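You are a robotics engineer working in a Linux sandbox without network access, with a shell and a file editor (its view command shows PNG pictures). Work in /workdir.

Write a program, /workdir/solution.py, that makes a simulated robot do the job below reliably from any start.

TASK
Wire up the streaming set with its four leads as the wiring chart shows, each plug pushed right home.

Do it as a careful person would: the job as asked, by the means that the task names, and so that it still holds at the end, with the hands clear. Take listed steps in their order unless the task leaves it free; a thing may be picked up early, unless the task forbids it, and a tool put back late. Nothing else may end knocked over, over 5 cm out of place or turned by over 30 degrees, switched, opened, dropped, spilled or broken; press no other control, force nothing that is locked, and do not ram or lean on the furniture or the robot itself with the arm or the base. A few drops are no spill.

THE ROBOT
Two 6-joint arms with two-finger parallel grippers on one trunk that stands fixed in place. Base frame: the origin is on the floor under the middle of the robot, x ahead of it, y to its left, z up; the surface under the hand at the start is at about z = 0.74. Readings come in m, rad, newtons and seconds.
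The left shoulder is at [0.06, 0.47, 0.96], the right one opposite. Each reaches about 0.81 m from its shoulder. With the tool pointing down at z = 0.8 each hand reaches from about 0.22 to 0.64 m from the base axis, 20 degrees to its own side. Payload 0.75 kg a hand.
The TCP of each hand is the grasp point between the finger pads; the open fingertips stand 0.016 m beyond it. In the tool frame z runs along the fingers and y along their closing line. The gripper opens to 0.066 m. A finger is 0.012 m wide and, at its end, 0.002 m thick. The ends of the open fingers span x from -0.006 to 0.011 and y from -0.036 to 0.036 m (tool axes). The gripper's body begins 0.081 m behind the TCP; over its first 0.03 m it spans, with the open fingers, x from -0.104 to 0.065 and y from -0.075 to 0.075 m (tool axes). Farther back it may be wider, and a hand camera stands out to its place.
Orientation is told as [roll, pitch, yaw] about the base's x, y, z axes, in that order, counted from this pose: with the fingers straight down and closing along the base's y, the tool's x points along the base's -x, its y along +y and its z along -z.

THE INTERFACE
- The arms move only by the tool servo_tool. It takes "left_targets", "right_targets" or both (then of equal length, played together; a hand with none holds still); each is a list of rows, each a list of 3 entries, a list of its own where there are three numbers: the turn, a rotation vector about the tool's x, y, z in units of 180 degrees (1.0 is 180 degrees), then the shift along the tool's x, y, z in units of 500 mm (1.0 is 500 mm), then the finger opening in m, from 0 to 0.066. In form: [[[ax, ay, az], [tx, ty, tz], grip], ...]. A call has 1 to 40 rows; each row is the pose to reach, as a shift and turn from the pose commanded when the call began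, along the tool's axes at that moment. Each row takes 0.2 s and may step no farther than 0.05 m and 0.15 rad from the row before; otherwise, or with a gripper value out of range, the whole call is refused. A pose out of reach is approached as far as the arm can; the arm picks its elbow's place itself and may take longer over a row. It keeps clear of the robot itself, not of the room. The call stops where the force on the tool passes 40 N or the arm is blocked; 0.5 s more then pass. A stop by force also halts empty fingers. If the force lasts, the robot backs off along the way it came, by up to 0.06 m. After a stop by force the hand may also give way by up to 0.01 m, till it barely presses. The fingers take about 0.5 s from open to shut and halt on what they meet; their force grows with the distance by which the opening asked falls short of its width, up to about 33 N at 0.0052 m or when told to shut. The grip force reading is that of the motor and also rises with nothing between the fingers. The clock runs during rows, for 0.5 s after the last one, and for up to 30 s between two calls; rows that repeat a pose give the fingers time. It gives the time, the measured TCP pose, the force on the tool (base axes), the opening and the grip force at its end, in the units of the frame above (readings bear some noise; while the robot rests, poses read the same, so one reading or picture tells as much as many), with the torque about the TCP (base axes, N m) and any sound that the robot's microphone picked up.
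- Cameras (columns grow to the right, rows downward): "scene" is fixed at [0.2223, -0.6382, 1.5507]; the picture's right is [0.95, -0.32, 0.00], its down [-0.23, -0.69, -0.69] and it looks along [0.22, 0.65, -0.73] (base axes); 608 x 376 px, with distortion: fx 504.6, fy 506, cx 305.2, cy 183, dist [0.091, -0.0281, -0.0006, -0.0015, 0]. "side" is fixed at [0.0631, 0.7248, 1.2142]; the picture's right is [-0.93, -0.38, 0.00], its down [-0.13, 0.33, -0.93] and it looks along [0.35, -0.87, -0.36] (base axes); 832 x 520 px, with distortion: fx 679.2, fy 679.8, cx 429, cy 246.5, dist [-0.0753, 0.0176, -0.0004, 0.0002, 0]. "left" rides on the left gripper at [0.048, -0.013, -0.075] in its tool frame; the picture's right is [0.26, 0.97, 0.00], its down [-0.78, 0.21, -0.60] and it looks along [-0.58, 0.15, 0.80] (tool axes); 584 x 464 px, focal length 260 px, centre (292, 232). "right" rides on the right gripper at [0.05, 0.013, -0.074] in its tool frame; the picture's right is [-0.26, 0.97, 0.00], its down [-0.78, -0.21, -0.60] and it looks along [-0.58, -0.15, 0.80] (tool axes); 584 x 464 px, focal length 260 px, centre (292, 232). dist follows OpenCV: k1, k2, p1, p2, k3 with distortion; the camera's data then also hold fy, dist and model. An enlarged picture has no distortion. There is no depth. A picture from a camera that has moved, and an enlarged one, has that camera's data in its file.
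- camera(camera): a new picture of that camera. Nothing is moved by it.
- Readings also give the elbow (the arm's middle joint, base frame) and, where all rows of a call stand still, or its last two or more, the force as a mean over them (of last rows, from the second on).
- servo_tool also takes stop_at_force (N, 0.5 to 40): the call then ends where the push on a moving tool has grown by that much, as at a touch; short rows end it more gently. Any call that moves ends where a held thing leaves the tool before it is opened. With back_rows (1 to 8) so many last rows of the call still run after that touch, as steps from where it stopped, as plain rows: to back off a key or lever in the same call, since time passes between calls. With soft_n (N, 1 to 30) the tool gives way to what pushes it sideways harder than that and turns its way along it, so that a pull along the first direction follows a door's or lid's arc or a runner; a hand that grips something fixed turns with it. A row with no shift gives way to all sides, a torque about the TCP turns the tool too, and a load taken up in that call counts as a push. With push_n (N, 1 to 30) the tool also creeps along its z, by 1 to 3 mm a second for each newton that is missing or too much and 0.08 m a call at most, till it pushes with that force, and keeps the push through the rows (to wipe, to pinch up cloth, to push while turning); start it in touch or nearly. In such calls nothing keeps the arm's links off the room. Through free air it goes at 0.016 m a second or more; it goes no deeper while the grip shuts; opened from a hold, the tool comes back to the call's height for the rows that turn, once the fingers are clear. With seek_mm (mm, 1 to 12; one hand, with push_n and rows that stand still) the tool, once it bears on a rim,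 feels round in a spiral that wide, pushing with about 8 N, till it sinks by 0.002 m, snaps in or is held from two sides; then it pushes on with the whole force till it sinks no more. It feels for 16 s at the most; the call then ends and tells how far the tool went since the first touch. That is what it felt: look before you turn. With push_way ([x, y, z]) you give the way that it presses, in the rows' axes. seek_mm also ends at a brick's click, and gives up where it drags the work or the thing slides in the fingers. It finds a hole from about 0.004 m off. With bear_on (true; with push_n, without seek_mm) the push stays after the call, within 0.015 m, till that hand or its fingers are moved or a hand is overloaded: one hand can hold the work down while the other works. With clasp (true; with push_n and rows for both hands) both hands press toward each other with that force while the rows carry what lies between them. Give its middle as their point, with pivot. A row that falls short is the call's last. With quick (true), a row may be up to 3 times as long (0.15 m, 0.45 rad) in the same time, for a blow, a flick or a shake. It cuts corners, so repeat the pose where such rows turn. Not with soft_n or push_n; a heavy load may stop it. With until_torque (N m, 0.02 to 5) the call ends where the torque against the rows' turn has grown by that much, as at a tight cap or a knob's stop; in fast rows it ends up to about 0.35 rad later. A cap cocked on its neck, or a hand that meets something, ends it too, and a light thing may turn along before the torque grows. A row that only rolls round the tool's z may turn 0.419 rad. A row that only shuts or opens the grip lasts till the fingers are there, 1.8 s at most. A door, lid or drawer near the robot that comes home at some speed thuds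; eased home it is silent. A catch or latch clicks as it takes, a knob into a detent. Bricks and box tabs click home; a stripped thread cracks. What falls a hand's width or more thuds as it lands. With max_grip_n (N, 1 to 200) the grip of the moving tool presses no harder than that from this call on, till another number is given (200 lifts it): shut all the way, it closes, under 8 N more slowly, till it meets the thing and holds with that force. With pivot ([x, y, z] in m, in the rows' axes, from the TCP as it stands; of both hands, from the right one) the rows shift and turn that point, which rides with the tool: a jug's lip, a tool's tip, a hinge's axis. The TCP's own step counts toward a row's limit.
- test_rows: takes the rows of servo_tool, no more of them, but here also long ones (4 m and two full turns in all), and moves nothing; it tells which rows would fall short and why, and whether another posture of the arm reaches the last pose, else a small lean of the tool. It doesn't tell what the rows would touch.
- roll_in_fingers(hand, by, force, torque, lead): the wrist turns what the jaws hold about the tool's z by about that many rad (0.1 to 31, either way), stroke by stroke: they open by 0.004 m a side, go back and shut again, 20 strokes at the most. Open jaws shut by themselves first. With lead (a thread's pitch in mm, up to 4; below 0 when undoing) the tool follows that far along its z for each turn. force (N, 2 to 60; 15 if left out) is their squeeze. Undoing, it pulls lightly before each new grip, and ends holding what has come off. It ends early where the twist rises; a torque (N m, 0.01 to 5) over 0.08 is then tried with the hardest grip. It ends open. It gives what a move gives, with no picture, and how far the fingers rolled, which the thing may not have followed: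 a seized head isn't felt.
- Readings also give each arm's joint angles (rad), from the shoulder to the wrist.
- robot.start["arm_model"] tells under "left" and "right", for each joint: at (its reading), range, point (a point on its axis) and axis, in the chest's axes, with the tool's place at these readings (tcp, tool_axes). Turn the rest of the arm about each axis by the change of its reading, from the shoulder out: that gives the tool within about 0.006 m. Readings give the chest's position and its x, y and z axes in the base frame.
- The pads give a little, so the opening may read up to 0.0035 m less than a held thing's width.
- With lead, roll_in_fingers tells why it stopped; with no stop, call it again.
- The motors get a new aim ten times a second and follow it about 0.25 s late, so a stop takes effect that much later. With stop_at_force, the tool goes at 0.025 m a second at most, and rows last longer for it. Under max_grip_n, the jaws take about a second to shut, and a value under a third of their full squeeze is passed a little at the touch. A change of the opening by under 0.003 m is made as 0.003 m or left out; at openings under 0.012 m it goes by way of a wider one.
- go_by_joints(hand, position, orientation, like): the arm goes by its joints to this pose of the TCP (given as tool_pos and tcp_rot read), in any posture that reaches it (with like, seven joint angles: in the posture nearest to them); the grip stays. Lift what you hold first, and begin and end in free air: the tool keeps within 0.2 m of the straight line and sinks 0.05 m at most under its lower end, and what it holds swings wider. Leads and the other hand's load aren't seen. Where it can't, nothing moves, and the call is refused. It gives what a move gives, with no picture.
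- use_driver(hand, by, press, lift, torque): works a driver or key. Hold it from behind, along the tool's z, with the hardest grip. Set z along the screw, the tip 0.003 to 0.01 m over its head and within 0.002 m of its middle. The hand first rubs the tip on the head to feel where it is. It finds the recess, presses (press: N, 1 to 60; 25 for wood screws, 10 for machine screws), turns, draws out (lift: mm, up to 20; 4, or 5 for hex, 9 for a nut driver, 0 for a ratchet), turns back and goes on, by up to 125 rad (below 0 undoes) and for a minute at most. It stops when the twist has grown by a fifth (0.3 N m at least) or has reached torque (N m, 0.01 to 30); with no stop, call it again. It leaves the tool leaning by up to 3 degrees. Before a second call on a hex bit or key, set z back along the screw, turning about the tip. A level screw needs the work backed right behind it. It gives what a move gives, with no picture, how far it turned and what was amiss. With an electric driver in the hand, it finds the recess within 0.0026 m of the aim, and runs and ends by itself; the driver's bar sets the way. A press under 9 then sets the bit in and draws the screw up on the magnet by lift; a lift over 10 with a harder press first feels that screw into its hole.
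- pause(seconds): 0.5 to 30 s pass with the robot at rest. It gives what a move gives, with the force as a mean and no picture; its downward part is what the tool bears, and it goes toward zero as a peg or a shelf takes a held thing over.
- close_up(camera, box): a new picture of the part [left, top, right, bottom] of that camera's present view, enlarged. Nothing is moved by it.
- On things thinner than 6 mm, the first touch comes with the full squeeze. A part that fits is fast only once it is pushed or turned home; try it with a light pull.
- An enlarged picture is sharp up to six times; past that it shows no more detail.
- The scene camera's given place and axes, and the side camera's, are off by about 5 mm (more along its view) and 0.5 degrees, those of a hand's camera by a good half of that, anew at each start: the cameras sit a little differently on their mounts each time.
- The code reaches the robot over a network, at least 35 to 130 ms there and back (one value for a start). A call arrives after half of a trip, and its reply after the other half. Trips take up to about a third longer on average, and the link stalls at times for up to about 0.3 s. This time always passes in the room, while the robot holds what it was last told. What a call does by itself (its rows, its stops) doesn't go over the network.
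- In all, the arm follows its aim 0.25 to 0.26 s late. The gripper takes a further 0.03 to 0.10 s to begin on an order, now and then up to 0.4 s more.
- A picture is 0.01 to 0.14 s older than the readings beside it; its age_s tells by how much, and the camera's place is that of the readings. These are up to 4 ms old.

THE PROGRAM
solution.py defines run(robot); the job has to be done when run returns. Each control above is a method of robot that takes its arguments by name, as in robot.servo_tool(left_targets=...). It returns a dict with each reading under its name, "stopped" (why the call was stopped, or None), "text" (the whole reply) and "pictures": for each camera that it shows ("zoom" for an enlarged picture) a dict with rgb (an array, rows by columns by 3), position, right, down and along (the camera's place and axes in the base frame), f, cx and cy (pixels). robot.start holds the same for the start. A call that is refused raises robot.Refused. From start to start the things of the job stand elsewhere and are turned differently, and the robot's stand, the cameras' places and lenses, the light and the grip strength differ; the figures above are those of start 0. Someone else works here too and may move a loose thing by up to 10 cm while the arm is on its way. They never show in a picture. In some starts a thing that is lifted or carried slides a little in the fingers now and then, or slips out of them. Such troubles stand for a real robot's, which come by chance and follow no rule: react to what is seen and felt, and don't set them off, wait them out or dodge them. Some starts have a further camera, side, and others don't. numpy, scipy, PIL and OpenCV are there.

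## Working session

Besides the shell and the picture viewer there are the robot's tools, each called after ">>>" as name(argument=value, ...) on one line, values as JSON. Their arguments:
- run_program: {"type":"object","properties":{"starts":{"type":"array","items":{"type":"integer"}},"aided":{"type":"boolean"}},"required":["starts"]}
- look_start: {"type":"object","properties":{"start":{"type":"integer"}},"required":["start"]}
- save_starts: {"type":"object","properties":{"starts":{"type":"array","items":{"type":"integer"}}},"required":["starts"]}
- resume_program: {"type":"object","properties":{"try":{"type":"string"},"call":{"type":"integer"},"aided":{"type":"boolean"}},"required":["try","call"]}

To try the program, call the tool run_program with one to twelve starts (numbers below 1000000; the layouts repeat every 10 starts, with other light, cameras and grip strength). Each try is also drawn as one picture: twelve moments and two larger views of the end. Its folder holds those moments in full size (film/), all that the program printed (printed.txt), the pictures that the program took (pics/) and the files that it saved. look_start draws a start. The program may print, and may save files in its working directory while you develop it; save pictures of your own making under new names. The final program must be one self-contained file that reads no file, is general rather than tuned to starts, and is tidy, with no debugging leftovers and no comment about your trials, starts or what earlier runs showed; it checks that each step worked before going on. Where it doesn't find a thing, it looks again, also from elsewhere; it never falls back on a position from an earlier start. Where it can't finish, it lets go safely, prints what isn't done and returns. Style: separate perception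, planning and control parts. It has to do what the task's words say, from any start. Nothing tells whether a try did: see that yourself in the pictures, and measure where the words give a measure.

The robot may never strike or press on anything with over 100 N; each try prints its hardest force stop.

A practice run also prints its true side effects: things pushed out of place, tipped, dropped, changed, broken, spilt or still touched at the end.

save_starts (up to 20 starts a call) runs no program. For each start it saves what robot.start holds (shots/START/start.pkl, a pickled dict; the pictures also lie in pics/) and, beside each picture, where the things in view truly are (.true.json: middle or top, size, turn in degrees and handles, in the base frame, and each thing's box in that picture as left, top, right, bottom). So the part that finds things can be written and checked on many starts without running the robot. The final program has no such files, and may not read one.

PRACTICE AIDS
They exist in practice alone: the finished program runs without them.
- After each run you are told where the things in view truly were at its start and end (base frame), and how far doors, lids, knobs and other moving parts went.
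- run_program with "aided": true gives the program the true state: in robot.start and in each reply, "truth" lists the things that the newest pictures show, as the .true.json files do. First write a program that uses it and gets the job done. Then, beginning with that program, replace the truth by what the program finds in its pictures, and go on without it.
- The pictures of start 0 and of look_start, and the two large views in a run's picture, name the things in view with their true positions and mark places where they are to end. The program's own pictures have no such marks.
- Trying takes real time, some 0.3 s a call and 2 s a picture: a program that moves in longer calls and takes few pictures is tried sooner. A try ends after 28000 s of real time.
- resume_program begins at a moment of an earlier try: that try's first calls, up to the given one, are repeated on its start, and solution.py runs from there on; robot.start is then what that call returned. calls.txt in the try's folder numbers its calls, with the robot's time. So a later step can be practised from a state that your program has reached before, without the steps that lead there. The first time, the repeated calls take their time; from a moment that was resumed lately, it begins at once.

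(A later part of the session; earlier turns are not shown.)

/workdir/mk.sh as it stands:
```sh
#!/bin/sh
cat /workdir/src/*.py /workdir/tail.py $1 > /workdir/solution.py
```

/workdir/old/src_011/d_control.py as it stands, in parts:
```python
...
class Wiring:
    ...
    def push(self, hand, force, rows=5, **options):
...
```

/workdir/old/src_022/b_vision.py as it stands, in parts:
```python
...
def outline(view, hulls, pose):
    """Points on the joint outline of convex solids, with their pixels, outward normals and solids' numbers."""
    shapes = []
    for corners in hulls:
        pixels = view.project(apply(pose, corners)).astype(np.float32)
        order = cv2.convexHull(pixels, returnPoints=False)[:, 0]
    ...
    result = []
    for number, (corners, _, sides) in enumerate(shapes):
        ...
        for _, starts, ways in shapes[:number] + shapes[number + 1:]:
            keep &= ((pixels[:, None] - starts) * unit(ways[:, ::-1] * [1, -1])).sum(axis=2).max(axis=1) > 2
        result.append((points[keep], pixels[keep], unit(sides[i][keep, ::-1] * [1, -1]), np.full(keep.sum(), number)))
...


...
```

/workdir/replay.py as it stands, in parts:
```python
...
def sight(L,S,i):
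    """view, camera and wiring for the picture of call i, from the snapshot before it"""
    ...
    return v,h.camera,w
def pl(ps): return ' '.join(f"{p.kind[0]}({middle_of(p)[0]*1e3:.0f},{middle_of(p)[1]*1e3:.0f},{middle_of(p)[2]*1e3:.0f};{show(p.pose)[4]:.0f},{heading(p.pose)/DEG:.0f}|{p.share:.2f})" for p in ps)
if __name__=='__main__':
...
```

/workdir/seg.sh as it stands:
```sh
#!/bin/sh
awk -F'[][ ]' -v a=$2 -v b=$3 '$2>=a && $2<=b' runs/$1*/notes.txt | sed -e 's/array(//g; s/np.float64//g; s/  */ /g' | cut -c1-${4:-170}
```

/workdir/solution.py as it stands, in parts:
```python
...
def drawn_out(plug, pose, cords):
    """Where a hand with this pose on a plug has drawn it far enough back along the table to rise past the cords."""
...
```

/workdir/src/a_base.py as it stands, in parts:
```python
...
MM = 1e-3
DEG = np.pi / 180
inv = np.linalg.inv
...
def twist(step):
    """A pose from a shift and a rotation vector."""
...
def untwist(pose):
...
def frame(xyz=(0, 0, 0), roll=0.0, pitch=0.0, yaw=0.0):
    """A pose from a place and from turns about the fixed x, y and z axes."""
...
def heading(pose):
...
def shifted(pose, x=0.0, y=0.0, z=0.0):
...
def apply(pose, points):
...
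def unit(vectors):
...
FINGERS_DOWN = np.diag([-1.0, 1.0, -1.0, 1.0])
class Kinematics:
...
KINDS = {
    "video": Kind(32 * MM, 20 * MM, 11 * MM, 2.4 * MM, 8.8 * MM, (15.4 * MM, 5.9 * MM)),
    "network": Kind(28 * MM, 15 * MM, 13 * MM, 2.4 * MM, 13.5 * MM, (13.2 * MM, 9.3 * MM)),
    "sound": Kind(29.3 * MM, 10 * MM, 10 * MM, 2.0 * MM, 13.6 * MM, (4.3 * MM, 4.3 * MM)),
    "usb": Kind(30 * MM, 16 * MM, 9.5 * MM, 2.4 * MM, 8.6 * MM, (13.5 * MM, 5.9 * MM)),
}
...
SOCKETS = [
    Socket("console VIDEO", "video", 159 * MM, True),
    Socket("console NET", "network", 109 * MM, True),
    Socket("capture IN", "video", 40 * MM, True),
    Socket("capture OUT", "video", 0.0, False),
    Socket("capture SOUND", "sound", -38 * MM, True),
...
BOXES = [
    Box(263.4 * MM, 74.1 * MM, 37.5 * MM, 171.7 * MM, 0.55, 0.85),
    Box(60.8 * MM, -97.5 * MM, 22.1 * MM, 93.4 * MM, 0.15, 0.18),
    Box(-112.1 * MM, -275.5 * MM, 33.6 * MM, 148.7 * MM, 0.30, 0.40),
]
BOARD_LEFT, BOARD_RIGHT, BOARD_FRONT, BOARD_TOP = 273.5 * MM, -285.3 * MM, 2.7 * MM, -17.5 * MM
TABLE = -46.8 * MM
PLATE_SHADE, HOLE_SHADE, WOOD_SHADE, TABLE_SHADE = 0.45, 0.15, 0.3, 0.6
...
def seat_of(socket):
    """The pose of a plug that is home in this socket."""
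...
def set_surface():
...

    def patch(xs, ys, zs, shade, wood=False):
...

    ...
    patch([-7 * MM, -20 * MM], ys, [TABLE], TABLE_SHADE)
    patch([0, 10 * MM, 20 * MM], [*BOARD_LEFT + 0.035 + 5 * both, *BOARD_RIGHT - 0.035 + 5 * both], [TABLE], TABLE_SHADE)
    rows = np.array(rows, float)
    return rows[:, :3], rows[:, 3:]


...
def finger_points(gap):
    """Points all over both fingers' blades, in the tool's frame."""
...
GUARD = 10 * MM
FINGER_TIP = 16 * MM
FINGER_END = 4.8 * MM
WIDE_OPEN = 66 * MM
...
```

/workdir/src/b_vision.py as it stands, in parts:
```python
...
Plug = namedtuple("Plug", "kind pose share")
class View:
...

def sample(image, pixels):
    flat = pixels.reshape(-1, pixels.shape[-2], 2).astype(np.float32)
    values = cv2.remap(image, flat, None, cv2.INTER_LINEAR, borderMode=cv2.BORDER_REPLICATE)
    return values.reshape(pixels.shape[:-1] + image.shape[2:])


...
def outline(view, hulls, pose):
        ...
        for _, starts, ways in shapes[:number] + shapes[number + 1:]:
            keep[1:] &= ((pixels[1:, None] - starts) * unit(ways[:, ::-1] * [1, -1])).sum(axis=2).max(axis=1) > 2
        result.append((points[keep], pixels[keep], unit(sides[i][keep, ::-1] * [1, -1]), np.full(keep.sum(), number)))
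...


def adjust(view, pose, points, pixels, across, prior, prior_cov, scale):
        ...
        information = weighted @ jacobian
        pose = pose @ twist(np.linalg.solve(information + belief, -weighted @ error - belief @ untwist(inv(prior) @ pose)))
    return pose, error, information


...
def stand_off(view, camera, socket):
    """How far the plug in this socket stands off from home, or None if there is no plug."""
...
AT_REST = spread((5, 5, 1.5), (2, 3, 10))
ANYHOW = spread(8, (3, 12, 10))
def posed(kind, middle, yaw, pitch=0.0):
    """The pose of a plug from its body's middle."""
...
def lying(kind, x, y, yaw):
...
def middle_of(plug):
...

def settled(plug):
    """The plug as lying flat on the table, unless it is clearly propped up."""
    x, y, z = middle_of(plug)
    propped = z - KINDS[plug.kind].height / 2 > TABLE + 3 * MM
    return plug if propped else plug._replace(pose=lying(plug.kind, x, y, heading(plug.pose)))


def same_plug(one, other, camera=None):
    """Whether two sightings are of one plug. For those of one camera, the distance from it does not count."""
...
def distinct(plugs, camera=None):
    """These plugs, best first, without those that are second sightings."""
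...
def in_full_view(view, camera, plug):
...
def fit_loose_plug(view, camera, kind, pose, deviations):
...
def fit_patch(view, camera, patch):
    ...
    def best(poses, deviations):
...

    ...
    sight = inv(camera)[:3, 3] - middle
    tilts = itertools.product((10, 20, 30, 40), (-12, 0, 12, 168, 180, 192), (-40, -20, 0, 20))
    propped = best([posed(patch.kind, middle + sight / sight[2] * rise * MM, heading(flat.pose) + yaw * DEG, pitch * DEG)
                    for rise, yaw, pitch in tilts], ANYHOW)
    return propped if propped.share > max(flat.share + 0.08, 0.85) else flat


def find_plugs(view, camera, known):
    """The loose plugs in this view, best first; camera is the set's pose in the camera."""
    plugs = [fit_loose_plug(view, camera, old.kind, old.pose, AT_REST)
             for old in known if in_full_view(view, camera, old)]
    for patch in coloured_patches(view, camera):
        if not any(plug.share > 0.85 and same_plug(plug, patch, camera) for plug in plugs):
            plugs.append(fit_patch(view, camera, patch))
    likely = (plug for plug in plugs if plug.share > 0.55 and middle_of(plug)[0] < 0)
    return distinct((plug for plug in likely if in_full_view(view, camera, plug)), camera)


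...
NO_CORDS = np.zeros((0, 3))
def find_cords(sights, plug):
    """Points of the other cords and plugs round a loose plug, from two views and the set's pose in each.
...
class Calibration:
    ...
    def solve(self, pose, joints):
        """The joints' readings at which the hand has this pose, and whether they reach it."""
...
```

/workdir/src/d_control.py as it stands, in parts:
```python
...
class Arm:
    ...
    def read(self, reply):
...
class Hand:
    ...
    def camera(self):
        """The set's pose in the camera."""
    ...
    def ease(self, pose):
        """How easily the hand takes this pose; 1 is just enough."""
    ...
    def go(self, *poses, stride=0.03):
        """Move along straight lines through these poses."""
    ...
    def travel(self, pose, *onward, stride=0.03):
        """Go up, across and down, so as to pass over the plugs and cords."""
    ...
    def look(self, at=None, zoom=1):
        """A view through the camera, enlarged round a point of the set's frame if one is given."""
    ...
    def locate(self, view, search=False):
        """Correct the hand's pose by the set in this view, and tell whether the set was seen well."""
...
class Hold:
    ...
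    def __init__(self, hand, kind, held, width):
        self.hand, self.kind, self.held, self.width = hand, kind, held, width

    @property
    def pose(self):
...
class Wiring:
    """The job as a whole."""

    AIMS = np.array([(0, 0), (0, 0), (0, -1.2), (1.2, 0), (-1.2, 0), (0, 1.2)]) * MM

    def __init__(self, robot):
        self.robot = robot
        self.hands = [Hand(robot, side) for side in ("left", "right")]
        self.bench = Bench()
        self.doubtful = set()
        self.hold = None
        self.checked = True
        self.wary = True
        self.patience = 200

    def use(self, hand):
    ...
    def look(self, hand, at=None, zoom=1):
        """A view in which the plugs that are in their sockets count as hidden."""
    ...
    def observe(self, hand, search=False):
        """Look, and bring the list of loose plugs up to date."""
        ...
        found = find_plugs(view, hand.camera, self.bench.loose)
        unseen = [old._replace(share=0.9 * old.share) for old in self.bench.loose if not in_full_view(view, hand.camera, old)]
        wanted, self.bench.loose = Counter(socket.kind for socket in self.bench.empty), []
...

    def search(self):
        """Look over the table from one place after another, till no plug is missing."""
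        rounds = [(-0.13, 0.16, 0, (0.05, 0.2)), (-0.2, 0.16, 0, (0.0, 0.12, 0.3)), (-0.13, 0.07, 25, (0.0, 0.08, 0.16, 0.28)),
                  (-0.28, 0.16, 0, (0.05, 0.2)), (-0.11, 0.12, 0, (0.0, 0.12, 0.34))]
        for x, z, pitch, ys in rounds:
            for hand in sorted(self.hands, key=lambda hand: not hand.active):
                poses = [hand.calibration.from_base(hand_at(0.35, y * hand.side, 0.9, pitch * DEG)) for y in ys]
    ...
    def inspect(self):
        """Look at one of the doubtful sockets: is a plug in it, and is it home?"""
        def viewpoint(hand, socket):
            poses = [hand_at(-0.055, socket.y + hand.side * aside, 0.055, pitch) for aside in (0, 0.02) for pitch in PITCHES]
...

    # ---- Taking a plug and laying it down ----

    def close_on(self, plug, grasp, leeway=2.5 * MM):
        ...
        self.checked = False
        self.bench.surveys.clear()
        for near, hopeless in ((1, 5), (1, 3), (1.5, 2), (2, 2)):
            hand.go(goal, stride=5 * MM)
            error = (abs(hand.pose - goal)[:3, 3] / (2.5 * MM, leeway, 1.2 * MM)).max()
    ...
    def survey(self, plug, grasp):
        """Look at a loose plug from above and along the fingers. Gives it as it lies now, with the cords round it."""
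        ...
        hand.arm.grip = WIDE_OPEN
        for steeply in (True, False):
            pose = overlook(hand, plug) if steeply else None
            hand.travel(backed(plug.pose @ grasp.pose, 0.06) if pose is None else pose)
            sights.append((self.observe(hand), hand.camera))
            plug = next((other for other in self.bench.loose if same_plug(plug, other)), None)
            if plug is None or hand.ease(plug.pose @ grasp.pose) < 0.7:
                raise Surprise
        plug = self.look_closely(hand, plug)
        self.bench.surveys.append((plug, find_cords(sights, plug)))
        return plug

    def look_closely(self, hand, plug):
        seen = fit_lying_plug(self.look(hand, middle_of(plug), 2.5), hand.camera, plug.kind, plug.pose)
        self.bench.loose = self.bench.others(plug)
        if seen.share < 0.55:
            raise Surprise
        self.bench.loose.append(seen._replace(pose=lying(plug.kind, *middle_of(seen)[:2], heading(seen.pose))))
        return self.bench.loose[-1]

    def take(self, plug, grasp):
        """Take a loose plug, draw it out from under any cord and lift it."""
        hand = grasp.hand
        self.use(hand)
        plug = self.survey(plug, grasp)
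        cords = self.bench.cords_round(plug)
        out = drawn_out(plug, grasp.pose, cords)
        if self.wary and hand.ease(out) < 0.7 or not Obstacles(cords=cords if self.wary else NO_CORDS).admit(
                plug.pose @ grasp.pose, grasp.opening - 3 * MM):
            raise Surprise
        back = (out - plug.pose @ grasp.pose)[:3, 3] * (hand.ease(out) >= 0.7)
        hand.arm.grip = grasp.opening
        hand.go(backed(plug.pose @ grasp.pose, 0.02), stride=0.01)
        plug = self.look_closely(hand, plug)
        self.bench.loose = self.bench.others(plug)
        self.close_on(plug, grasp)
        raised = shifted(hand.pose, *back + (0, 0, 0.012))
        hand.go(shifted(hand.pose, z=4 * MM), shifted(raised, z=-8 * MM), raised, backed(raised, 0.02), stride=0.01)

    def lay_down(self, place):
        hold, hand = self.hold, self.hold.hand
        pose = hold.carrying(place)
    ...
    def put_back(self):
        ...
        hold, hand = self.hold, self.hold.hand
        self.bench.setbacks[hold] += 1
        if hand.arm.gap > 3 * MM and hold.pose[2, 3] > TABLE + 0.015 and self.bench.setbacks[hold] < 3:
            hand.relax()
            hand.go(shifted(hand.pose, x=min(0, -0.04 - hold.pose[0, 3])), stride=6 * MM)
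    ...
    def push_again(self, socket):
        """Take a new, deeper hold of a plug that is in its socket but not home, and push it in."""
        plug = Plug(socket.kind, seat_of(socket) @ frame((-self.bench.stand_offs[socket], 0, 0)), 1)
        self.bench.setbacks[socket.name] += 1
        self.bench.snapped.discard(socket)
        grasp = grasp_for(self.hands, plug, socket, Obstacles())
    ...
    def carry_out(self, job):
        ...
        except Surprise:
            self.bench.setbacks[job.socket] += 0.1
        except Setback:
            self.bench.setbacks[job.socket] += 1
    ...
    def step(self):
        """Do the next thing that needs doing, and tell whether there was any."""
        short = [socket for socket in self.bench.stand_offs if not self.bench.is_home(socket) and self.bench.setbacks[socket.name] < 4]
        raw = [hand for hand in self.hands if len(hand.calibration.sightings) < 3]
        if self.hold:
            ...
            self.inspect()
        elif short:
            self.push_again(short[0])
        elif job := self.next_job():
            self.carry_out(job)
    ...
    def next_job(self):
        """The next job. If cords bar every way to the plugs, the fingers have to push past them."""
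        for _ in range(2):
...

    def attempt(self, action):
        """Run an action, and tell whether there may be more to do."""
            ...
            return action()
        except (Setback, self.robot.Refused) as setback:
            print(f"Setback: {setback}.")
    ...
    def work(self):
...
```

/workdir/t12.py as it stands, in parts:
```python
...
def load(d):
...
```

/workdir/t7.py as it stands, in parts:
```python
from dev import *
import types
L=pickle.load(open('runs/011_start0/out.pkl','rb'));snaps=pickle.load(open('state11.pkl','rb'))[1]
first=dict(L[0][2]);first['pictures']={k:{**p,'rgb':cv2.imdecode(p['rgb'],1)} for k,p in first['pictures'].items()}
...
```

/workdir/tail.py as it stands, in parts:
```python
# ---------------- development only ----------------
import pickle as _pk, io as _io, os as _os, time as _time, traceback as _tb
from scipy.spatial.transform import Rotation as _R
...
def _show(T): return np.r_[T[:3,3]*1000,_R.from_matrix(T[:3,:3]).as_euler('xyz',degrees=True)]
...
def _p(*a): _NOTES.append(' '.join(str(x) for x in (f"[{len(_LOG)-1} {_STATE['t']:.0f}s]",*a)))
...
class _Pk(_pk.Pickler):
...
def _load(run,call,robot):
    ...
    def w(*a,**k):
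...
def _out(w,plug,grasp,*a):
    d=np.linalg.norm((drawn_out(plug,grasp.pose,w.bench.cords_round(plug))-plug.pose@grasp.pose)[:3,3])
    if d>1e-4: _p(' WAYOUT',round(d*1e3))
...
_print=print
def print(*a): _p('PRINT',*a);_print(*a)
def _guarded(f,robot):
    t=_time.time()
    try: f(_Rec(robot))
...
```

```bash
cd /workdir; python - <<'E'
def edit(p,pairs):
    s=open(p).read()
    for a,b in pairs:
        assert s.count(a)==1,(p,a,s.count(a))
        s=s.replace(a,b)
    open(p,'w').write(s)
edit('src/b_vision.py',[
('''            keep[1:] &= ((pixels[1:, None] - starts)''','''            keep &= ((pixels[:, None] - starts)'''),
('''def sample(image, pixels):
''','''def sample(image, pixels):
    if not pixels.size:
        return np.zeros(pixels.shape[:-1] + image.shape[2:])
'''),
('''    """The plug as lying flat on the table, unless it is clearly propped up."""
    x, y, z = middle_of(plug)
    propped = z - KINDS[plug.kind].height / 2 > TABLE + 3 * MM
    return plug if propped else plug._replace(pose=lying(plug.kind, x, y, heading(plug.pose)))
''','''    """The plug as lying flat on the table or, if it is clearly propped up, as level from side to side."""
    x, y, z = middle_of(plug)
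    if z - KINDS[plug.kind].height / 2 > TABLE + 3 * MM:
        return plug._replace(pose=posed(plug.kind, (x, y, z), heading(plug.pose), -np.arcsin(plug.pose[2, 0])))
    return plug._replace(pose=lying(plug.kind, x, y, heading(plug.pose)))
'''),
('''    tilts = itertools.product((10, 20, 30, 40), (-12, 0, 12, 168, 180, 192), (-40, -20, 0, 20))
    propped = best([posed(patch.kind, middle + sight / sight[2] * rise * MM, heading(flat.pose) + yaw * DEG, pitch * DEG)
                    for rise, yaw, pitch in tilts], ANYHOW)
''','''    places = middle + np.outer((10, 20, 30, 40), sight / sight[2]) * MM
    yaws = heading(flat.pose) + np.array([-12, 0, 12, 168, 180, 192]) * DEG
    pitches = np.array([-40, -20, 0, 20]) * DEG
    propped = best([posed(patch.kind, *pose) for pose in itertools.product(places, yaws, pitches)], ANYHOW)
'''),
('''def find_plugs(view, camera, known):
    """The loose plugs in this view, best first; camera is the set's pose in the camera."""
''','''def find_plugs(view, camera, known):
    """The loose plugs in this view, best first; camera is the set's pose in the camera."""
    def is_loose(plug):
        return middle_of(plug)[0] < 0 and not any(same_plug(plug, plug_in_seat(socket)) for socket in SOCKETS)

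'''),
('''    likely = (plug for plug in plugs if plug.share > 0.55 and middle_of(plug)[0] < 0)
    return distinct((plug for plug in likely if in_full_view(view, camera, plug)), camera)
''','''    return distinct([p for p in plugs if p.share > 0.55 and is_loose(p) and in_full_view(view, camera, p)], camera)
'''),
('''def settled(plug):''','''def plug_in_seat(socket, distance=0.0):
    """A plug in this socket that stands off from home by this distance."""
    return Plug(socket.kind, shifted(seat_of(socket), x=-distance), 1)


def settled(plug):'''),
('''        pose = pose @ twist(np.linalg.solve(information + belief, -weighted @ error - belief @ untwist(inv(prior) @ pose)))
''','''        pull = weighted @ error + belief @ untwist(inv(prior) @ pose)
        pose = pose @ twist(np.linalg.solve(information + belief, -pull))
'''),
])
edit('src/a_base.py',[
('''    patch([0, 10 * MM, 20 * MM], [*BOARD_LEFT + 0.035 + 5 * both, *BOARD_RIGHT - 0.035 + 5 * both], [TABLE], TABLE_SHADE)
''','''    for y in (BOARD_LEFT + 35 * MM, BOARD_RIGHT - 35 * MM):
        patch([0, 10 * MM, 20 * MM], y + 5 * both, [TABLE], TABLE_SHADE)
'''),
])
E
cat > src/c_plan.py <<'E'


# ======================================================================================================
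# Planning
# ======================================================================================================

Grasp = namedtuple("Grasp", "hand pose opening width")
Job = namedtuple("Job", "plug grasp socket place")
PITCHES = np.array([27, 22, 32, 17, 12]) * DEG
MORE_PITCHES = np.array([40, 0, -15, -30]) * DEG
FINGER_POINTS = finger_points(0.0)
PALM_POINTS = np.array([(x, y, -0.081) for x in np.linspace(-0.104, 0.065, 12) for y in np.linspace(-0.075, 0.075, 11)])
CORD = 4.5 * MM


def hand_at(x, y, z, pitch=0.0, yaw=0.0):
    """A hand's pose, with its fingers leaning forward from straight down by the pitch."""
    return frame((x, y, z), pitch=-pitch, yaw=yaw) @ FINGERS_DOWN


def backed(pose, distance):
    """A hand's pose, drawn back along its fingers."""
    return pose @ frame((0, 0, -distance))


def grasp_pose(kind, behind, pitch):
    """The hand's pose in a plug's frame, with the finger ends so far behind its front and just off its underside."""
    height = 0.8 * MM + FINGER_END * abs(np.sin(pitch)) - KINDS[kind].height / 2
    return backed(hand_at(-behind, 0, height, pitch), FINGER_TIP)


class Obstacles:
    """What the fingers must keep clear of: table, set, loose plugs, seated plugs with their taut ends, and cords."""

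    def __init__(self, plugs=(), sockets=(), cords=NO_CORDS):
        self.cords = cords
        self.blocks = [(np.eye(4), (0, box.right, TABLE), (box.depth, box.left, box.top)) for box in BOXES]
        self.blocks.append((np.eye(4), (BOARD_FRONT, BOARD_RIGHT, TABLE), (BOXES[0].depth, BOARD_LEFT, BOARD_TOP)))
        self.blocks.append((np.eye(4), (-1, -1, -1), (1, 1, TABLE - 2 * MM)))
        for socket in sockets:
            end = -KINDS[socket.kind].length - GUARD
            self.blocks.append((inv(seat_of(socket)), (end - 25 * MM, -5 * MM, -10 * MM), (end, 5 * MM, 3 * MM)))
        for plug in [*plugs, *map(plug_in_seat, sockets)]:
            size = KINDS[plug.kind]
            half = np.array([size.width, size.height]) / 2
            self.blocks.append((inv(plug.pose), (-size.length - GUARD, *-half), (size.tongue, *half)))

    def admit(self, pose, opening):
        """Whether fingers with this opening can come in along their length to this pose, catching no cord."""
        x, y, z = apply(inv(pose), self.cords).T
        if ((abs(x) < FINGER_END + MM) & (abs(y) < opening / 2 + 2 * MM) & (z < FINGER_TIP + 3 * MM)).sum() > 3:
            return False
        points = np.r_[FINGER_POINTS + np.sign(FINGER_POINTS) * [0, opening / 2, 0], PALM_POINTS]
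        points = np.vstack([apply(backed(pose, distance), points) for distance in (0, 0.02, 0.04)])
        for inward, low, high in self.blocks:
            local = apply(inward, points)
            if ((local > np.array(low) - MM) & (local < np.array(high) + MM)).all(axis=1).any():
                return False
        return True


class Bench:
    """What is known of the job: the loose plugs, the cords round them, and how far each socket's plug is in."""

    def __init__(self):
        self.loose = []
        self.surveys = []
        self.stand_offs = {}
        self.snapped = set()
        self.used_spots = []
        self.setbacks = Counter()   # for each socket, the jobs that failed
        self.pushes = Counter()     # for each socket, the pushes after the first
        self.fumbles = Counter()    # for each lead, the grasps that failed in a row
        self.surprises = Counter()  # for each lead, the plans given up since anything was last touched

    @property
    def empty(self):
        return [socket for socket in SOCKETS if socket.wired and socket not in self.stand_offs]

    @property
    def short(self):
        """The sockets whose plugs are in but not home, and worth another push."""
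        return [socket for socket in self.stand_offs if not self.is_home(socket) and self.pushes[socket] < 4]

    @property
    def missing(self):
        return len(self.empty) - len(self.loose)

    def is_home(self, socket):
        return self.stand_offs.get(socket, np.inf) < (0.6 * MM if socket in self.snapped else 0.1 * MM)

    def others(self, plug):
        return [other for other in self.loose if not same_plug(plug, other)]

    def cords_round(self, plug):
        return next((cords for surveyed, cords in reversed(self.surveys) if same_plug(plug, surveyed)), NO_CORDS)

    def obstacles_round(self, plug):
        return Obstacles(self.others(plug), self.stand_offs, self.cords_round(plug))

    def list_loose(self, plugs):
        """Of these sightings, keep the best, and no more of each lead than it has sockets left."""
        wanted, self.loose = Counter(socket.kind for socket in self.empty), []
        for plug in distinct(plugs):
            if wanted[plug.kind] > 0:
                wanted[plug.kind] -= 1
                self.loose.append(plug)


def fit_to_push(hand, socket, held):
    """Whether a plug that sits like this in the fingers can be pushed home in this socket."""
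    size, pose = KINDS[socket.kind], seat_of(socket) @ inv(held)
    x, _, z = apply(inv(held), [0, 0, FINGER_TIP])
    firm = x > 4 * MM - size.length and z < 0.8 * MM
    return firm and Obstacles().admit(pose, size.width) and hand.ease(pose) > 1


def way_out(plug, pose, cords):
    """The level shift by which a plug, held with this pose, is drawn back far enough to rise past the cords."""
    size = KINDS[plug.kind]
    pinch, front = apply(pose, [0, 0, FINGER_TIP])[0], size.tongue + 5 * MM
    x, y, z = apply(inv(plug.pose), cords).T
    over = np.sort(x[(pinch < x) & (x < front) & (abs(y) < size.width / 2 + 3 * MM) & (z > size.height / 4)])
    return unit(plug.pose[:3, 0] * (1, 1, 0)) * (over[3] - front - 5 * MM if len(over) > 3 else 0)


def ease_of_taking(hand, plug, pose, cords):
    """How easily the hand comes in to this pose on a plug and draws the plug out; 1 is just enough."""
    goal = plug.pose @ pose
    return min(map(hand.ease, (backed(goal, 0.06), goal, shifted(goal, *way_out(plug, pose, cords)))))


def still_suits(grasp, plug, cords):
    """Whether a planned grasp does for the plug as it was seen from near, among these cords."""
    clear = Obstacles(cords=cords).admit(plug.pose @ grasp.pose, grasp.opening - 3 * MM)
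    return clear and ease_of_taking(grasp.hand, plug, grasp.pose, cords) > 0.7


def possible_grasps(hands, plug, obstacles, holds, pitches):
    """The ways to take a plug, best first. A hold is a distance behind its front with the width there."""
    for (behind, width), room, pitch in itertools.product(holds, (14 * MM, 8 * MM), pitches):
        pose = grasp_pose(plug.kind, behind, pitch)
        able = [hand for hand in hands if ease_of_taking(hand, plug, pose, obstacles.cords) > 1]
        if able and obstacles.admit(plug.pose @ pose, width + room):
            yield from (Grasp(hand, pose, width + room, width) for hand in able)


def grasp_for(hands, plug, socket, obstacles):
    """A grasp by which a hand can both take this plug and push it into this socket, or None."""
    size = KINDS[plug.kind]
    hands = sorted(hands, key=lambda hand: -hand.ease(seat_of(socket) @ grasp_pose(plug.kind, 0, PITCHES[0])))
    for grasp in possible_grasps(hands, plug, obstacles, [(size.length / 2, size.width)], PITCHES):
        if grasp.hand.ease(seat_of(socket) @ grasp.pose) > 1.25:
            return grasp
    return None


def overlook(hand, plug):
    """A pose from which this hand's camera looks steeply down on a plug, or None."""
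    x, y, z = middle_of(plug)
    poses = (hand_at(x + ahead, y, z + 0.106, pitch * DEG, turn * heading(plug.pose))
             for ahead, pitch, turn in itertools.product((0.02, 0, -0.02), (5, 15), (0.5, 0)))
    return next((pose for pose in poses if hand.ease(pose) > 1), None)


def viewpoint(hand, socket):
    """A pose from which this hand's camera sees a socket from near; it may be out of reach."""
    poses = [hand_at(-0.055, socket.y + hand.side * aside, 0.055, pitch) for aside in (0, 0.02) for pitch in PITCHES]
    return max(poses, key=lambda pose: min(hand.ease(pose), 2))


def nearness(distance, close, far):
    return float(np.clip((far - abs(distance)) / (far - close), 0, 1))


def free_places(plug, bench):
    """Spots in front of the set where a plug could be laid down, best first. Spots used before come last."""
    def distance(points, spot):
        return np.linalg.norm((np.reshape(points, (-1, 2)) - spot) * (0.5, 1), axis=1).min(initial=1)

    def cost(spot):
        crowd = 3 * nearness(distance(others, spot), 0.02, 0.04) + 2 * nearness(distance(cords, spot), 0.01, 0.025)
        shade = sum(nearness(spot[1] - socket.y, 0.015, 0.04) for socket in bench.stand_offs)
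        stale = sum(nearness(np.linalg.norm(old - spot), 0.01, 0.04) for old in bench.used_spots)
        return crowd + shade + stale + np.linalg.norm(middle_of(plug)[:2] - spot) / 0.08

    others, cords = [middle_of(other)[:2] for other in bench.others(plug)], bench.cords_round(plug)[:, :2]
    return sorted(itertools.product((-0.075, -0.1, -0.125, -0.15), np.arange(-0.3, 0.3, 0.015)), key=cost)[:90]


def plan_move(hands, plug, socket, bench):
    """A job that lays an awkward plug where it can be taken for its socket, even if its cord turns it back."""
    size, obstacles = KINDS[plug.kind], bench.obstacles_round(plug)
    holds = [(size.length / 2, size.width), (size.length - 5 * MM, size.width)]
    holds += [(size.length + GUARD + along * MM, CORD) for along in (6, 16, 26)]
    holds = np.roll(holds, -bench.fumbles[plug.kind], axis=0)
    grasps = list(itertools.islice(possible_grasps(hands, plug, obstacles, holds, [*PITCHES, *MORE_PITCHES]), 18))
    spots = free_places(plug, bench) if grasps else []
    natural = np.clip(heading(plug.pose), -50 * DEG, 50 * DEG)
    for turns, spot in itertools.product(([0, natural - 0.3, natural + 0.3], [0, natural], [0]), spots):
        laid = [plug._replace(pose=lying(plug.kind, *spot, turn)) for turn in turns]
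        if all(grasp_for(hands, there, socket, obstacles) for there in laid):
            for turn, grasp in itertools.product((natural / 2, 0, natural, 0.5, -0.5), grasps):
                there = plug._replace(pose=lying(plug.kind, *spot, turn))
                reached = ease_of_taking(grasp.hand, there, grasp.pose, NO_CORDS) > 1
                if reached and obstacles.admit(there.pose @ grasp.pose, grasp.opening):
                    return Job(plug, grasp, socket, there.pose)
    return None


def job_for(hands, plug, socket, bench):
    """A job that takes this plug to its socket or, if that can't be or keeps failing, to a better place."""
    grasp = grasp_for(hands, plug, socket, bench.obstacles_round(plug))
    direct = grasp and Job(plug, grasp, socket, None)
    if direct and bench.fumbles[plug.kind] < 2:
        return direct
    return plan_move(hands, plug, socket, bench) or direct


def plan_job(hands, bench):
    """The first job of the order in which plugged-in leads lie least in the way of the loose plugs."""
    loose, sockets = bench.loose, [socket for socket in bench.empty if bench.setbacks[socket] < 8]
    pairs = [(i, socket) for i, plug in enumerate(loose) for socket in sockets if socket.kind == plug.kind]
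    grasps = {(i, socket): grasp_for(hands, loose[i], socket, Obstacles()) for i, socket in pairs}
    ys = [middle_of(plug)[1] for plug in loose]

    @functools.lru_cache(None)
    def cost(pair, done):
        """What this job and the best order of the others cost, once some are done."""
        (i, socket), taken, used = pair, {i for i, _ in done}, {socket for _, socket in done}
        rest = [(j, other) for j, other in pairs if j not in taken | {i} and other not in used | {socket}]
        own = 2.0 * (grasps[pair] is None) + abs(ys[i] - socket.y) / 0.25
        own += sum(nearness(ys[i] - other.y, 0.015, 0.045) for other in used | set(bench.stand_offs))
        own += sum(0.25 for j in {j for j, _ in rest} if (ys[j] - ys[i]) * (ys[j] - socket.y) < 0)
        own += sum(0.4 for j, other in rest if other.kind == socket.kind and (ys[j] - ys[i]) * (other.y - socket.y) < 0)
        return own + min((cost(other, done | {pair}) for other in rest), default=0)

    def first_cost(pair):
        idle = grasps[pair] is None or not grasps[pair].hand.active
        trouble = 0.6 * bench.setbacks[pair[1]] + 0.06 * bench.surprises[pair[1].kind] ** 2
        return cost(pair, frozenset()) + trouble + 0.1 * idle

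    jobs = (job_for(hands, loose[i], socket, bench) for i, socket in sorted(pairs, key=first_cost))
    return next(filter(None, jobs), None)
E
python - <<'E'
def edit(p,pairs):
    s=open(p).read()
    for a,b in pairs:
        assert s.count(a)==1,(p,a,s.count(a))
        s=s.replace(a,b)
    open(p,'w').write(s)
p='/workdir/src/d_control.py'
s=open(p).read()
def cut(a,b): return s[s.index(a):s.index(b)]
edit(p,[
('''        self.hand, self.kind, self.held, self.width = hand, kind, held, width
''','''        self.hand, self.kind, self.held, self.width = hand, kind, held, width
        self.put_backs = 0
'''),
('''        self.wary = True
''',''),
(cut('        unseen = [old._replace','    def search(self)'),'''        unseen = [old for old in self.bench.loose if not in_full_view(view, hand.camera, old)]
        self.bench.list_loose(found + [old._replace(share=0.9 * old.share) for old in unseen])
        return view

'''),
(cut('        rounds = [(-0.13','            for hand in sorted(self.hands, key=lambda hand: not'),'''        for x, z, pitch, ys in self.LOOKOUTS:
'''),
('''(0, 1.2)]) * MM
''','''(0, 1.2)]) * MM
    LOOKOUTS = [  # x and z in the set's frame, the pitch, and how far to the hand's own side of the robot's middle
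        (-0.13, 0.16, 0, (0.05, 0.2)),
        (-0.20, 0.16, 0, (0.0, 0.12, 0.3)),
        (-0.13, 0.07, 25, (0.0, 0.08, 0.16, 0.28)),
        (-0.28, 0.16, 0, (0.05, 0.2)),
        (-0.11, 0.12, 0, (0.0, 0.12, 0.34)),
    ]
'''),
(cut('        def viewpoint(hand','    # ---- Taking a plug'),'''        def effort(choice):
            hand, socket = choice
            strain = max(2 - hand.ease(viewpoint(hand, socket)), 0)
            return abs(hand.pose[1, 3] - socket.y) + (not hand.active) + 10 * strain

        hand, socket = min(itertools.product(self.hands, self.doubtful), key=effort)
        self.use(hand)
        hand.arm.grip = WIDE_OPEN
        shifts = (0, 0, 0), (-0.025, 0.015 * hand.side, 0), (0.02, 0, 0.02)
        distance = None
        for pose in (shifted(viewpoint(hand, socket), *shift) for shift in shifts):
            if distance is None and hand.ease(pose) > 1:
                hand.travel(pose)
                hand.locate(hand.look())
                distance = stand_off(hand.look((-0.015, socket.y, 0), 3), hand.camera, socket)
        self.doubtful.remove(socket)
        if distance is None:
            self.bench.stand_offs.pop(socket, None)
            self.bench.snapped.discard(socket)
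        else:
            self.bench.stand_offs[socket] = distance

'''),
('''        self.bench.surveys.clear()
        for near, hopeless''','''        self.bench.surveys.clear()
        self.bench.surprises.clear()
        for near, hopeless'''),
(cut('        for steeply in (True, False):','    def lay_down'),'''        for steeply in (True, False):
            pose = overlook(hand, plug) if steeply else None
            hand.travel(backed(plug.pose @ grasp.pose, 0.06) if pose is None else pose)
            sights.append((self.observe(hand), hand.camera))
            seen = next((other for other in self.bench.loose if same_plug(plug, other)), None)
            plug = seen or plug
            if ease_of_taking(hand, plug, grasp.pose, NO_CORDS) < 0.7:
                raise Surprise
        if seen is None:
            raise Surprise
        plug = self.look_closely(hand, plug, ANYHOW)
        self.bench.surveys.append((plug, find_cords(sights, plug)))
        return plug

    def look_closely(self, hand, plug, deviations):
        seen = fit_loose_plug(self.look(hand, middle_of(plug), 2.5), hand.camera, plug.kind, plug.pose, deviations)
        self.bench.loose = self.bench.others(plug)
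        if seen.share < 0.55:
            raise Surprise
        self.bench.loose.append(seen)
        return seen

    def take(self, plug, grasp):
        """Take a loose plug, draw it out from under any cord and lift it.

        If cords have barred one plan after another, the fingers have to push past them.
        """
        hand, bench = grasp.hand, self.bench
        self.use(hand)
        plug = self.survey(plug, grasp)
        cords = bench.cords_round(plug)
        if not still_suits(grasp, plug, cords if bench.surprises[plug.kind] < 5 else NO_CORDS):
            raise Surprise
        hand.arm.grip = grasp.opening
        hand.go(backed(plug.pose @ grasp.pose, 0.02), stride=0.01)
        plug = self.look_closely(hand, plug, AT_REST)
        bench.loose = bench.others(plug)
        bench.fumbles[plug.kind] += 1
        self.close_on(plug, grasp)
        bench.fumbles[plug.kind] = 0
        raised = shifted(hand.pose, *way_out(plug, grasp.pose, cords) + (0, 0, 0.012))
        hand.go(shifted(hand.pose, z=4 * MM), shifted(raised, z=-8 * MM), raised, backed(raised, 0.02), stride=0.01)

'''),
('''        self.bench.setbacks[hold] += 1
        if hand.arm.gap > 3 * MM and hold.pose[2, 3] > TABLE + 0.015 and self.bench.setbacks[hold] < 3:
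''','''        hold.put_backs += 1
        if hand.arm.gap > 3 * MM and hold.pose[2, 3] > TABLE + 0.015 and hold.put_backs < 3:
'''),
('''        plug = Plug(socket.kind, seat_of(socket) @ frame((-self.bench.stand_offs[socket], 0, 0)), 1)
        self.bench.setbacks[socket.name] += 1
''','''        plug = plug_in_seat(socket, self.bench.stand_offs[socket])
        self.bench.pushes[socket] += 1
'''),
('''            self.bench.setbacks[job.socket] += 0.1
''','''            self.bench.surprises[job.plug.kind] += 1
'''),
('''        short = [socket for socket in self.bench.stand_offs if not self.bench.is_home(socket) and self.bench.setbacks[socket.name] < 4]
''',''),
('''        elif short:
            self.push_again(short[0])
''','''        elif self.bench.short:
            self.push_again(self.bench.short[0])
'''),
(cut('        """The next job. If cords','    def attempt'),'''        """The next job. If there seems to be none, first the cords are looked at anew, and then the plugs."""
        self.search()
        job = plan_job(self.hands, self.bench)
        if job is None and self.bench.surveys:
            self.bench.surveys.clear()
            job = plan_job(self.hands, self.bench)
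        if job is None and self.bench.loose:
            self.bench.loose.clear()
            self.search()
            job = plan_job(self.hands, self.bench)
        return job

'''),
('''        except (Setback, self.robot.Refused) as setback:''','''        except (Setback, self.robot.Refused, ValueError, cv2.error) as setback:'''),
])
t=open('/workdir/tail.py').read()
t=t.replace("d=np.linalg.norm((drawn_out(plug,grasp.pose,w.bench.cords_round(plug))-plug.pose@grasp.pose)[:3,3])","d=np.linalg.norm(way_out(plug,grasp.pose,w.bench.cords_round(plug)))")
t=t.replace("""{heading(p.pose)/DEG:.0f}|{p.share:.2f})" for""","""{heading(p.pose)/DEG:.0f}{'' if middle_of(p)[2]<-0.039 else f'^{middle_of(p)[2]*1e3:.0f}:{_show(p.pose)[4]:.0f}'}|{p.share:.2f})" for""")
t=t.replace("def print(*a): _p('PRINT',*a);_print(*a)","def print(*a):\n    _p('PRINT',*a);_print(*a)\n    if isinstance(_sys.exc_info()[1],(ValueError,cv2.error)): _p(_tb.format_exc())").replace("import pickle as _pk,","import sys as _sys, pickle as _pk,")
open('/workdir/tail.py','w').write(t)
E
python --version; awk 'length>120 {print FILENAME": "FNR": "length}' src/*.py; python t7.py; python replay.py 022_start126 306 500 | grep -E 's\(|u\(|[1-9]\.[0-9]s'
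```

```text
Python 3.13.15
0 [20,5] n52>L27>109 [20,5] v131>L27>40 [20,5] v187>L27>159 [20,5] s-49>R27>-38 [20,5] u-204>R27>-176 [20,5] s-90>R27>-214 [20,5] u-156>R27>-76 [20,5] n-3>R27>-136 0.6s
1 [20,5] s-72>R17>-38 [20,5] u-214>R12>-76 [20,5] s-117>R17>-214 [20,5] u-266>R17>-176 [20,5] n39>R27>-136 [20,5] v145>R27>40 [20,5] n95>R27>109 [20,5] v199>L27>159 0.7s
2 [20,5] n85>L27>109 [20,5] s-52>R27>-38 [20,5] u-167>R27>-76 [20,5] u-223>R27>-176 [20,5] s-108>R27>-214 [20,5] n31>L27>MOVE[-111.   -2.   -8.] [20,5] n0>R27>-136 [20,5] v222>L27>40 [20,5] v278>L32>159 1.8s
3 [20,5] v163>L27>159 [20,5] n54>L27>109 [20,5] s-52>R27>-38 [20,5] u-224>R27>-176 [20,5] s-108>R27>-214 [20,5] u-275>R27>-76 [20,5] n0>R27>-136 [20,5] v107>L27>40 0.5s
4 [20,5] n39>L27>109 [20,5] v191>L27>40 [20,5] v244>L17>159 [20,5] s-54>R27>-38 [20,5] u-201>R27>-176 [20,5] s-96>R27>-214 [20,5] u-147>R27>-76 [20,5] n-17>R27>-136 0.7s
5 [20,5] n100>L27>109 [20,5] s-95>R27>-38 [20,5] u-229>R17>-76 [20,5] s-145>R22>-214 [20,15] n45>R27>-136 [20,5] u-283>R17>-176 [20,5] v194>L27>40 [20,5] v248>L27>159 0.6s
6 [20,5] s-51>R27>-38 [20,5] u-172>R27>-76 [20,5] u-218>R27>-176 [20,5] s-107>R32>-214 [20,5] n3>R27>-136 [20,5] n59>L27>109 [20,5] v185>L27>40 [20,5] v240>L27>159 0.6s
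7 [20,5] s-60>R27>-38 [20,5] u-212>R17>-176 [20,5] s-113>R27>-214 [20,5] n23>R27>-136 [20,5] u-266>R17>-76 [20,5] n70>L27>109 [20,5] v171>L27>40 [20,5] v227>L27>159 0.6s
8 [20,5] n118>L27>109 [20,5] s-43>R27>-38 [20,5] u-176>R27>-76 [20,5] u-230>R27>-176 [20,5] s-76>R27>-214 [0,15] n63>R27>-136 [20,5] v159>L27>40 [20,5] v215>L27>159 0.6s
9 [20,5] s-38>R27>-38 [20,5] u-231>R27>-176 [20,5] s-94>R27>-214 [20,5] u-281>R27>-76 [20,5] n25>R27>-136 [20,5] n68>L27>109 [20,5] v130>L27>MOVE[-84. 153.  10.] [20,5] v150>L27>40 [20,5] v181>L27>159 1.1s
311 right [-174.44 -164.51  238.23] n(-94,5,-40;0,-25|0.98) s(-44,-175,1;-20,-27|0.93) 0.2s
329 right [-242.33  -83.39  238.22] s(-41,-177,-1;-3,-27|0.95) 0.2s
337 right [-201.9  -123.35  123.34] s(-39,-177,-1;-38,-30|0.88) 0.4s
355 right [-321.26 -164.45  231.55] s(-36,-176,-0;2,-21|0.89) 0.1s
361 right [-153.84  -85.12  196.99] n(-94,5,-40;0,-23|1.00) s(-43,-176,1;-39,-22|0.93) 0.2s
370 left [-156.46    2.25  194.78] v(-91,243,-41;0,10|1.00) n(-94,4,-40;0,-23|0.95) s(-44,-176,2;-12,-29|0.92) 0.3s
413 right [-130.56 -122.3   104.04] s(-47,-165,-9;-39,-20|0.98) 0.4s
416 right [-173.79 -165.49  239.76] s(-51,-164,-4;1,-15|0.99) 0.2s
418 right [ -63.23 -143.86  135.57] s(-48,-165,-12;-31,-21|0.94) 0.2s
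420 right [-174.99 -163.89  238.03] s(-50,-164,-5;2,-15|0.99) 0.2s
427 left [-174.37   52.91  232.12] v(-89,244,-41;0,21|1.00) s(-47,-167,-10;-36,-19|0.95) 0.2s
438 right [-241.01  -84.46  237.23] s(-26,-174,-42;0,159|0.88) 0.2s
443 left [-184.02  190.45   71.5 ] v(-88,244,-41;0,21|1.00) u(-145,419,-42;0,-5|0.70) 0.4s
477 left [-177.25   53.47  236.24] s(-50,-162,-5;-19,-28|0.97) 0.2s
482 right [-172.68 -164.11  232.55] s(-50,-164,-6;-22,-19|0.98) 0.2s
484 right [ -66.33 -142.42  137.86] s(-48,-165,-12;-32,-21|0.94) 0.2s
486 right [-173.61 -164.07  238.88] s(-50,-164,-6;-22,-19|0.99) 0.2s
488 right [ -64.74 -142.89  135.54] s(-48,-165,-12;-31,-21|0.95) 0.2s
490 right [-174.23 -165.8   239.39] s(-51,-164,-4;2,-15|0.99) 0.2s
494 right [-176.   -165.1   237.46] s(-51,-164,-4;1,-15|0.99) 0.2s
498 right [-174.48 -163.47  238.06] s(-47,-164,-12;-40,-22|0.99) 0.2s
500 right [ -60.51 -142.59  137.19] s(-48,-165,-12;-32,-21|0.93) 0.2s
```

```bash
cd /workdir; cat > t15.py <<'E'
exec(open('t7.py').read().split('for n,t in lay')[0])
w=Wiring(types.SimpleNamespace(start=first))
for h in w.hands: h.calibration.values[:3]=(-.005,-.022,-.003)
h=w.hands[0];p=Plug('video',lying('video',-.063,.130,20*DEG),1)
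for pitch in PITCHES:
    g=p.pose@grasp_pose('video',.016,pitch)
    print(round(pitch/DEG),[round(h.ease(backed(g,d)),2) for d in (0,.02,.04,.06)],h.calibration.solve(backed(g,.06),np.array([.7,.7,1.5,-.5,.8,.7]))[0],grasp_for(w.hands,p,SOCKETS[2],Obstacles()) is not None)
print(h.arm.chain.limits.T)
E
python t15.py; ./seg.sh 022_start122 345 356 | cut -c1-160
```

```text
27 [np.float64(3.37), np.float64(3.49), np.float64(3.63), np.float64(3.78)] [ 1.01  0.66  1.52 -0.58  0.94  1.7 ] True
22 [np.float64(3.38), np.float64(3.51), np.float64(3.65), np.float64(3.8)] [ 0.97  0.66  1.48 -0.46  0.95  1.58] True
32 [np.float64(3.42), np.float64(3.54), np.float64(3.67), np.float64(3.81)] [ 1.05  0.67  1.54 -0.69  0.95  1.82] True
17 [np.float64(3.45), np.float64(3.58), np.float64(3.73), np.float64(3.88)] [ 0.92  0.66  1.45 -0.34  0.97  1.46] True
12 [np.float64(3.57), np.float64(3.71), np.float64(3.86), np.float64(4.0)] [ 0.88  0.68  1.4  -0.23  1.01  1.34] True
[[-3.05 -1.82  0.03 -3.05 -1.83 -3.05]
 [ 3.05  1.22  3.11  3.05  2.2   3.05]]
[346 397s] grip 0.0257 0.0258 0.1 [-155.5 -27.4 -28.3 -0.1 -27.3 -25.1]
[347 398s] go left [-175.5 -18. 14.6 -0.1 -27.3 -25.1] err [ 1.2 0.1 -0.1 -0. 0. 0.7] F [2.9, -5.1, -3.4] q [1.62, 0.59]
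[348 400s] go left [-185.2 -13.5 33.6 -0.1 -27. -24.8] err [-0.7 0.6 0.8 -0.1 0.2 -0. ] F [1.0, 0.1, 1.9] q [1.66, 0.62]
[349 400s] locate True (1.0, 124) [-0.1 -0.2 0.4 0. -0.1 0. ]
[349 400s] plugs n(-142,-39,-52|0.96) s(-82,-48,29|0.85)
[349 400s] loose n(-142,-39,-52|0.96) s(-82,-48,29|0.85) v(-55,263,-11|0.53)
[349 400s] JOB ('computer NET', 'right', [-21.3, -27. ]), 29, 'n(-142,-39,-52|0.96)') cpu 0.0
[350 404s] go left [-174.2 302.3 195.3 0.2 -0. -0.3] err [-0.9 -1.1 -0.9 -1.5 0.2 0. ] F [-0.6, -1.2, -3.6] q [2.04, 1.25]
[351 407s] go right [-122.4 -39. 65. 0. -5. -25.9] err [ 0.8 -0.6 -7.5 -1.1 -0. 0.5] F [-4.8, -8.7, 1.1] q [0.95, 1.34]
[352 407s] locate True (1.0, 107) [-0.2 0.1 0. 0. -0.1 0. ]
[352 407s] plugs s(-82,-48,30|1.00) n(-144,-39,-51|0.93)
[352 407s] loose s(-82,-48,30|1.00) n(-144,-39,-51|0.93) v(-55,263,-11|0.48)
[352 407s] PRINT Setback: a pose is out of the right hand's reach.
[352 407s] JOB ('console VIDEO', 'left', [-20.7, -17. ]), 34, 'v(-55,263,-11|0.48)') cpu 0.0
[353 410s] go right [-171.2 -365.7 195. 0.3 0.2 -1.4] err [-3.5 -0.9 0.7 1.1 -0.4 -0.8] F [4.0, 2.5, 0.8] q [2.05, 1.26]
[354 413s] go left [-35.1 262.6 65. 0. -5. -5.7] err [-1. 1.1 -4.2 0.2 0.7 -0. ] F [-5.3, 2.3, 1.2] q [1.76, 0.89]
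[355 413s] locate False (0.43, 3) [0. 0. 0. 0. 0. 0.]
[355 413s] plugs v(-60,249,45|1.00)
[355 413s] loose v(-60,249,45|1.00) s(-82,-48,30|0.90) n(-144,-39,-51|0.84)
[356 416s] go left [-77.1 236.6 26.6 -2.4 -16. 45.7] err [ 0.8 1.4 0.7 0.2 -0.3 -0.1] F [0.9, 0.0, 2.4] q [1.92, 0.77]
```

```bash
cd /workdir; python - <<'E'
def edit(p,pairs):
    s=open(p).read()
    for a,b in pairs:
        assert s.count(a)==1,(p,a,s.count(a))
        s=s.replace(a,b)
    open(p,'w').write(s)
edit('src/b_vision.py',[
('''    def is_loose(plug):
        return middle_of(plug)[0] < 0 and not any(same_plug(plug, plug_in_seat(socket)) for socket in SOCKETS)
''','''    def credible(plug):
        x, y, _ = middle_of(plug)
        among_other_things = not BOARD_RIGHT - 0.06 < y < BOARD_LEFT + 0.06
        loose = x < 0 and not any(same_plug(plug, plug_in_seat(socket)) for socket in SOCKETS)
        return loose and plug.share > (0.85 if among_other_things else 0.55) and in_full_view(view, camera, plug)
'''),
('''    return distinct([p for p in plugs if p.share > 0.55 and is_loose(p) and in_full_view(view, camera, p)], camera)
''','''    return distinct(filter(credible, plugs), camera)
''')])
E
sed 's#/workdir/src/#/workdir/old/src_022/#' dev.py > dev_old.py; sed 's/from dev import/from dev_old import/' t7.py > t7o.py; python t7o.py | tail -1; rm t7o.py dev_old.py
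cat > res.py <<'E'
def _resume(run,call):
    def go(robot):
        w=_load(run,call,robot);L=_pk.load(open(f'/workdir/runs/{run}/out.pkl','rb'));rep=robot.pause(seconds=0.5)
        for k in ('pushes','fumbles','surprises'): w.bench.__dict__.setdefault(k,Counter())
        for h in w.hands:
            p=L[0][2]['pictures'][h.arm.side];h.lens={**p,'rgb':cv2.imdecode(p['rgb'],1)};h.arm.read(rep)
        w.work()
    return lambda robot:_guarded(go,robot)
E
python - <<'E'
import pickle
S=pickle.load(open('/workdir/runs/022_start126/snaps.pkl','rb'));print([k for k in S if 300<k<480])
E
(cat res.py; echo "run=_resume('022_start126',306)") > x.py; ./mk.sh x.py
```

```text
9 [20,5] s-38>R27>-38 [20,5] u-231>R27>-176 [20,5] s-94>R27>-214 [20,5] u-281>R27>-76 [20,5] n25>R27>-136 [20,5] n68>L27>109 [20,5] v130>L27>MOVE[-84. 153.  10.] [20,5] v150>L27>40 [20,5] v181>L27>159 0.8s
[306, 309, 381, 411, 414, 418, 449, 472, 475]
```

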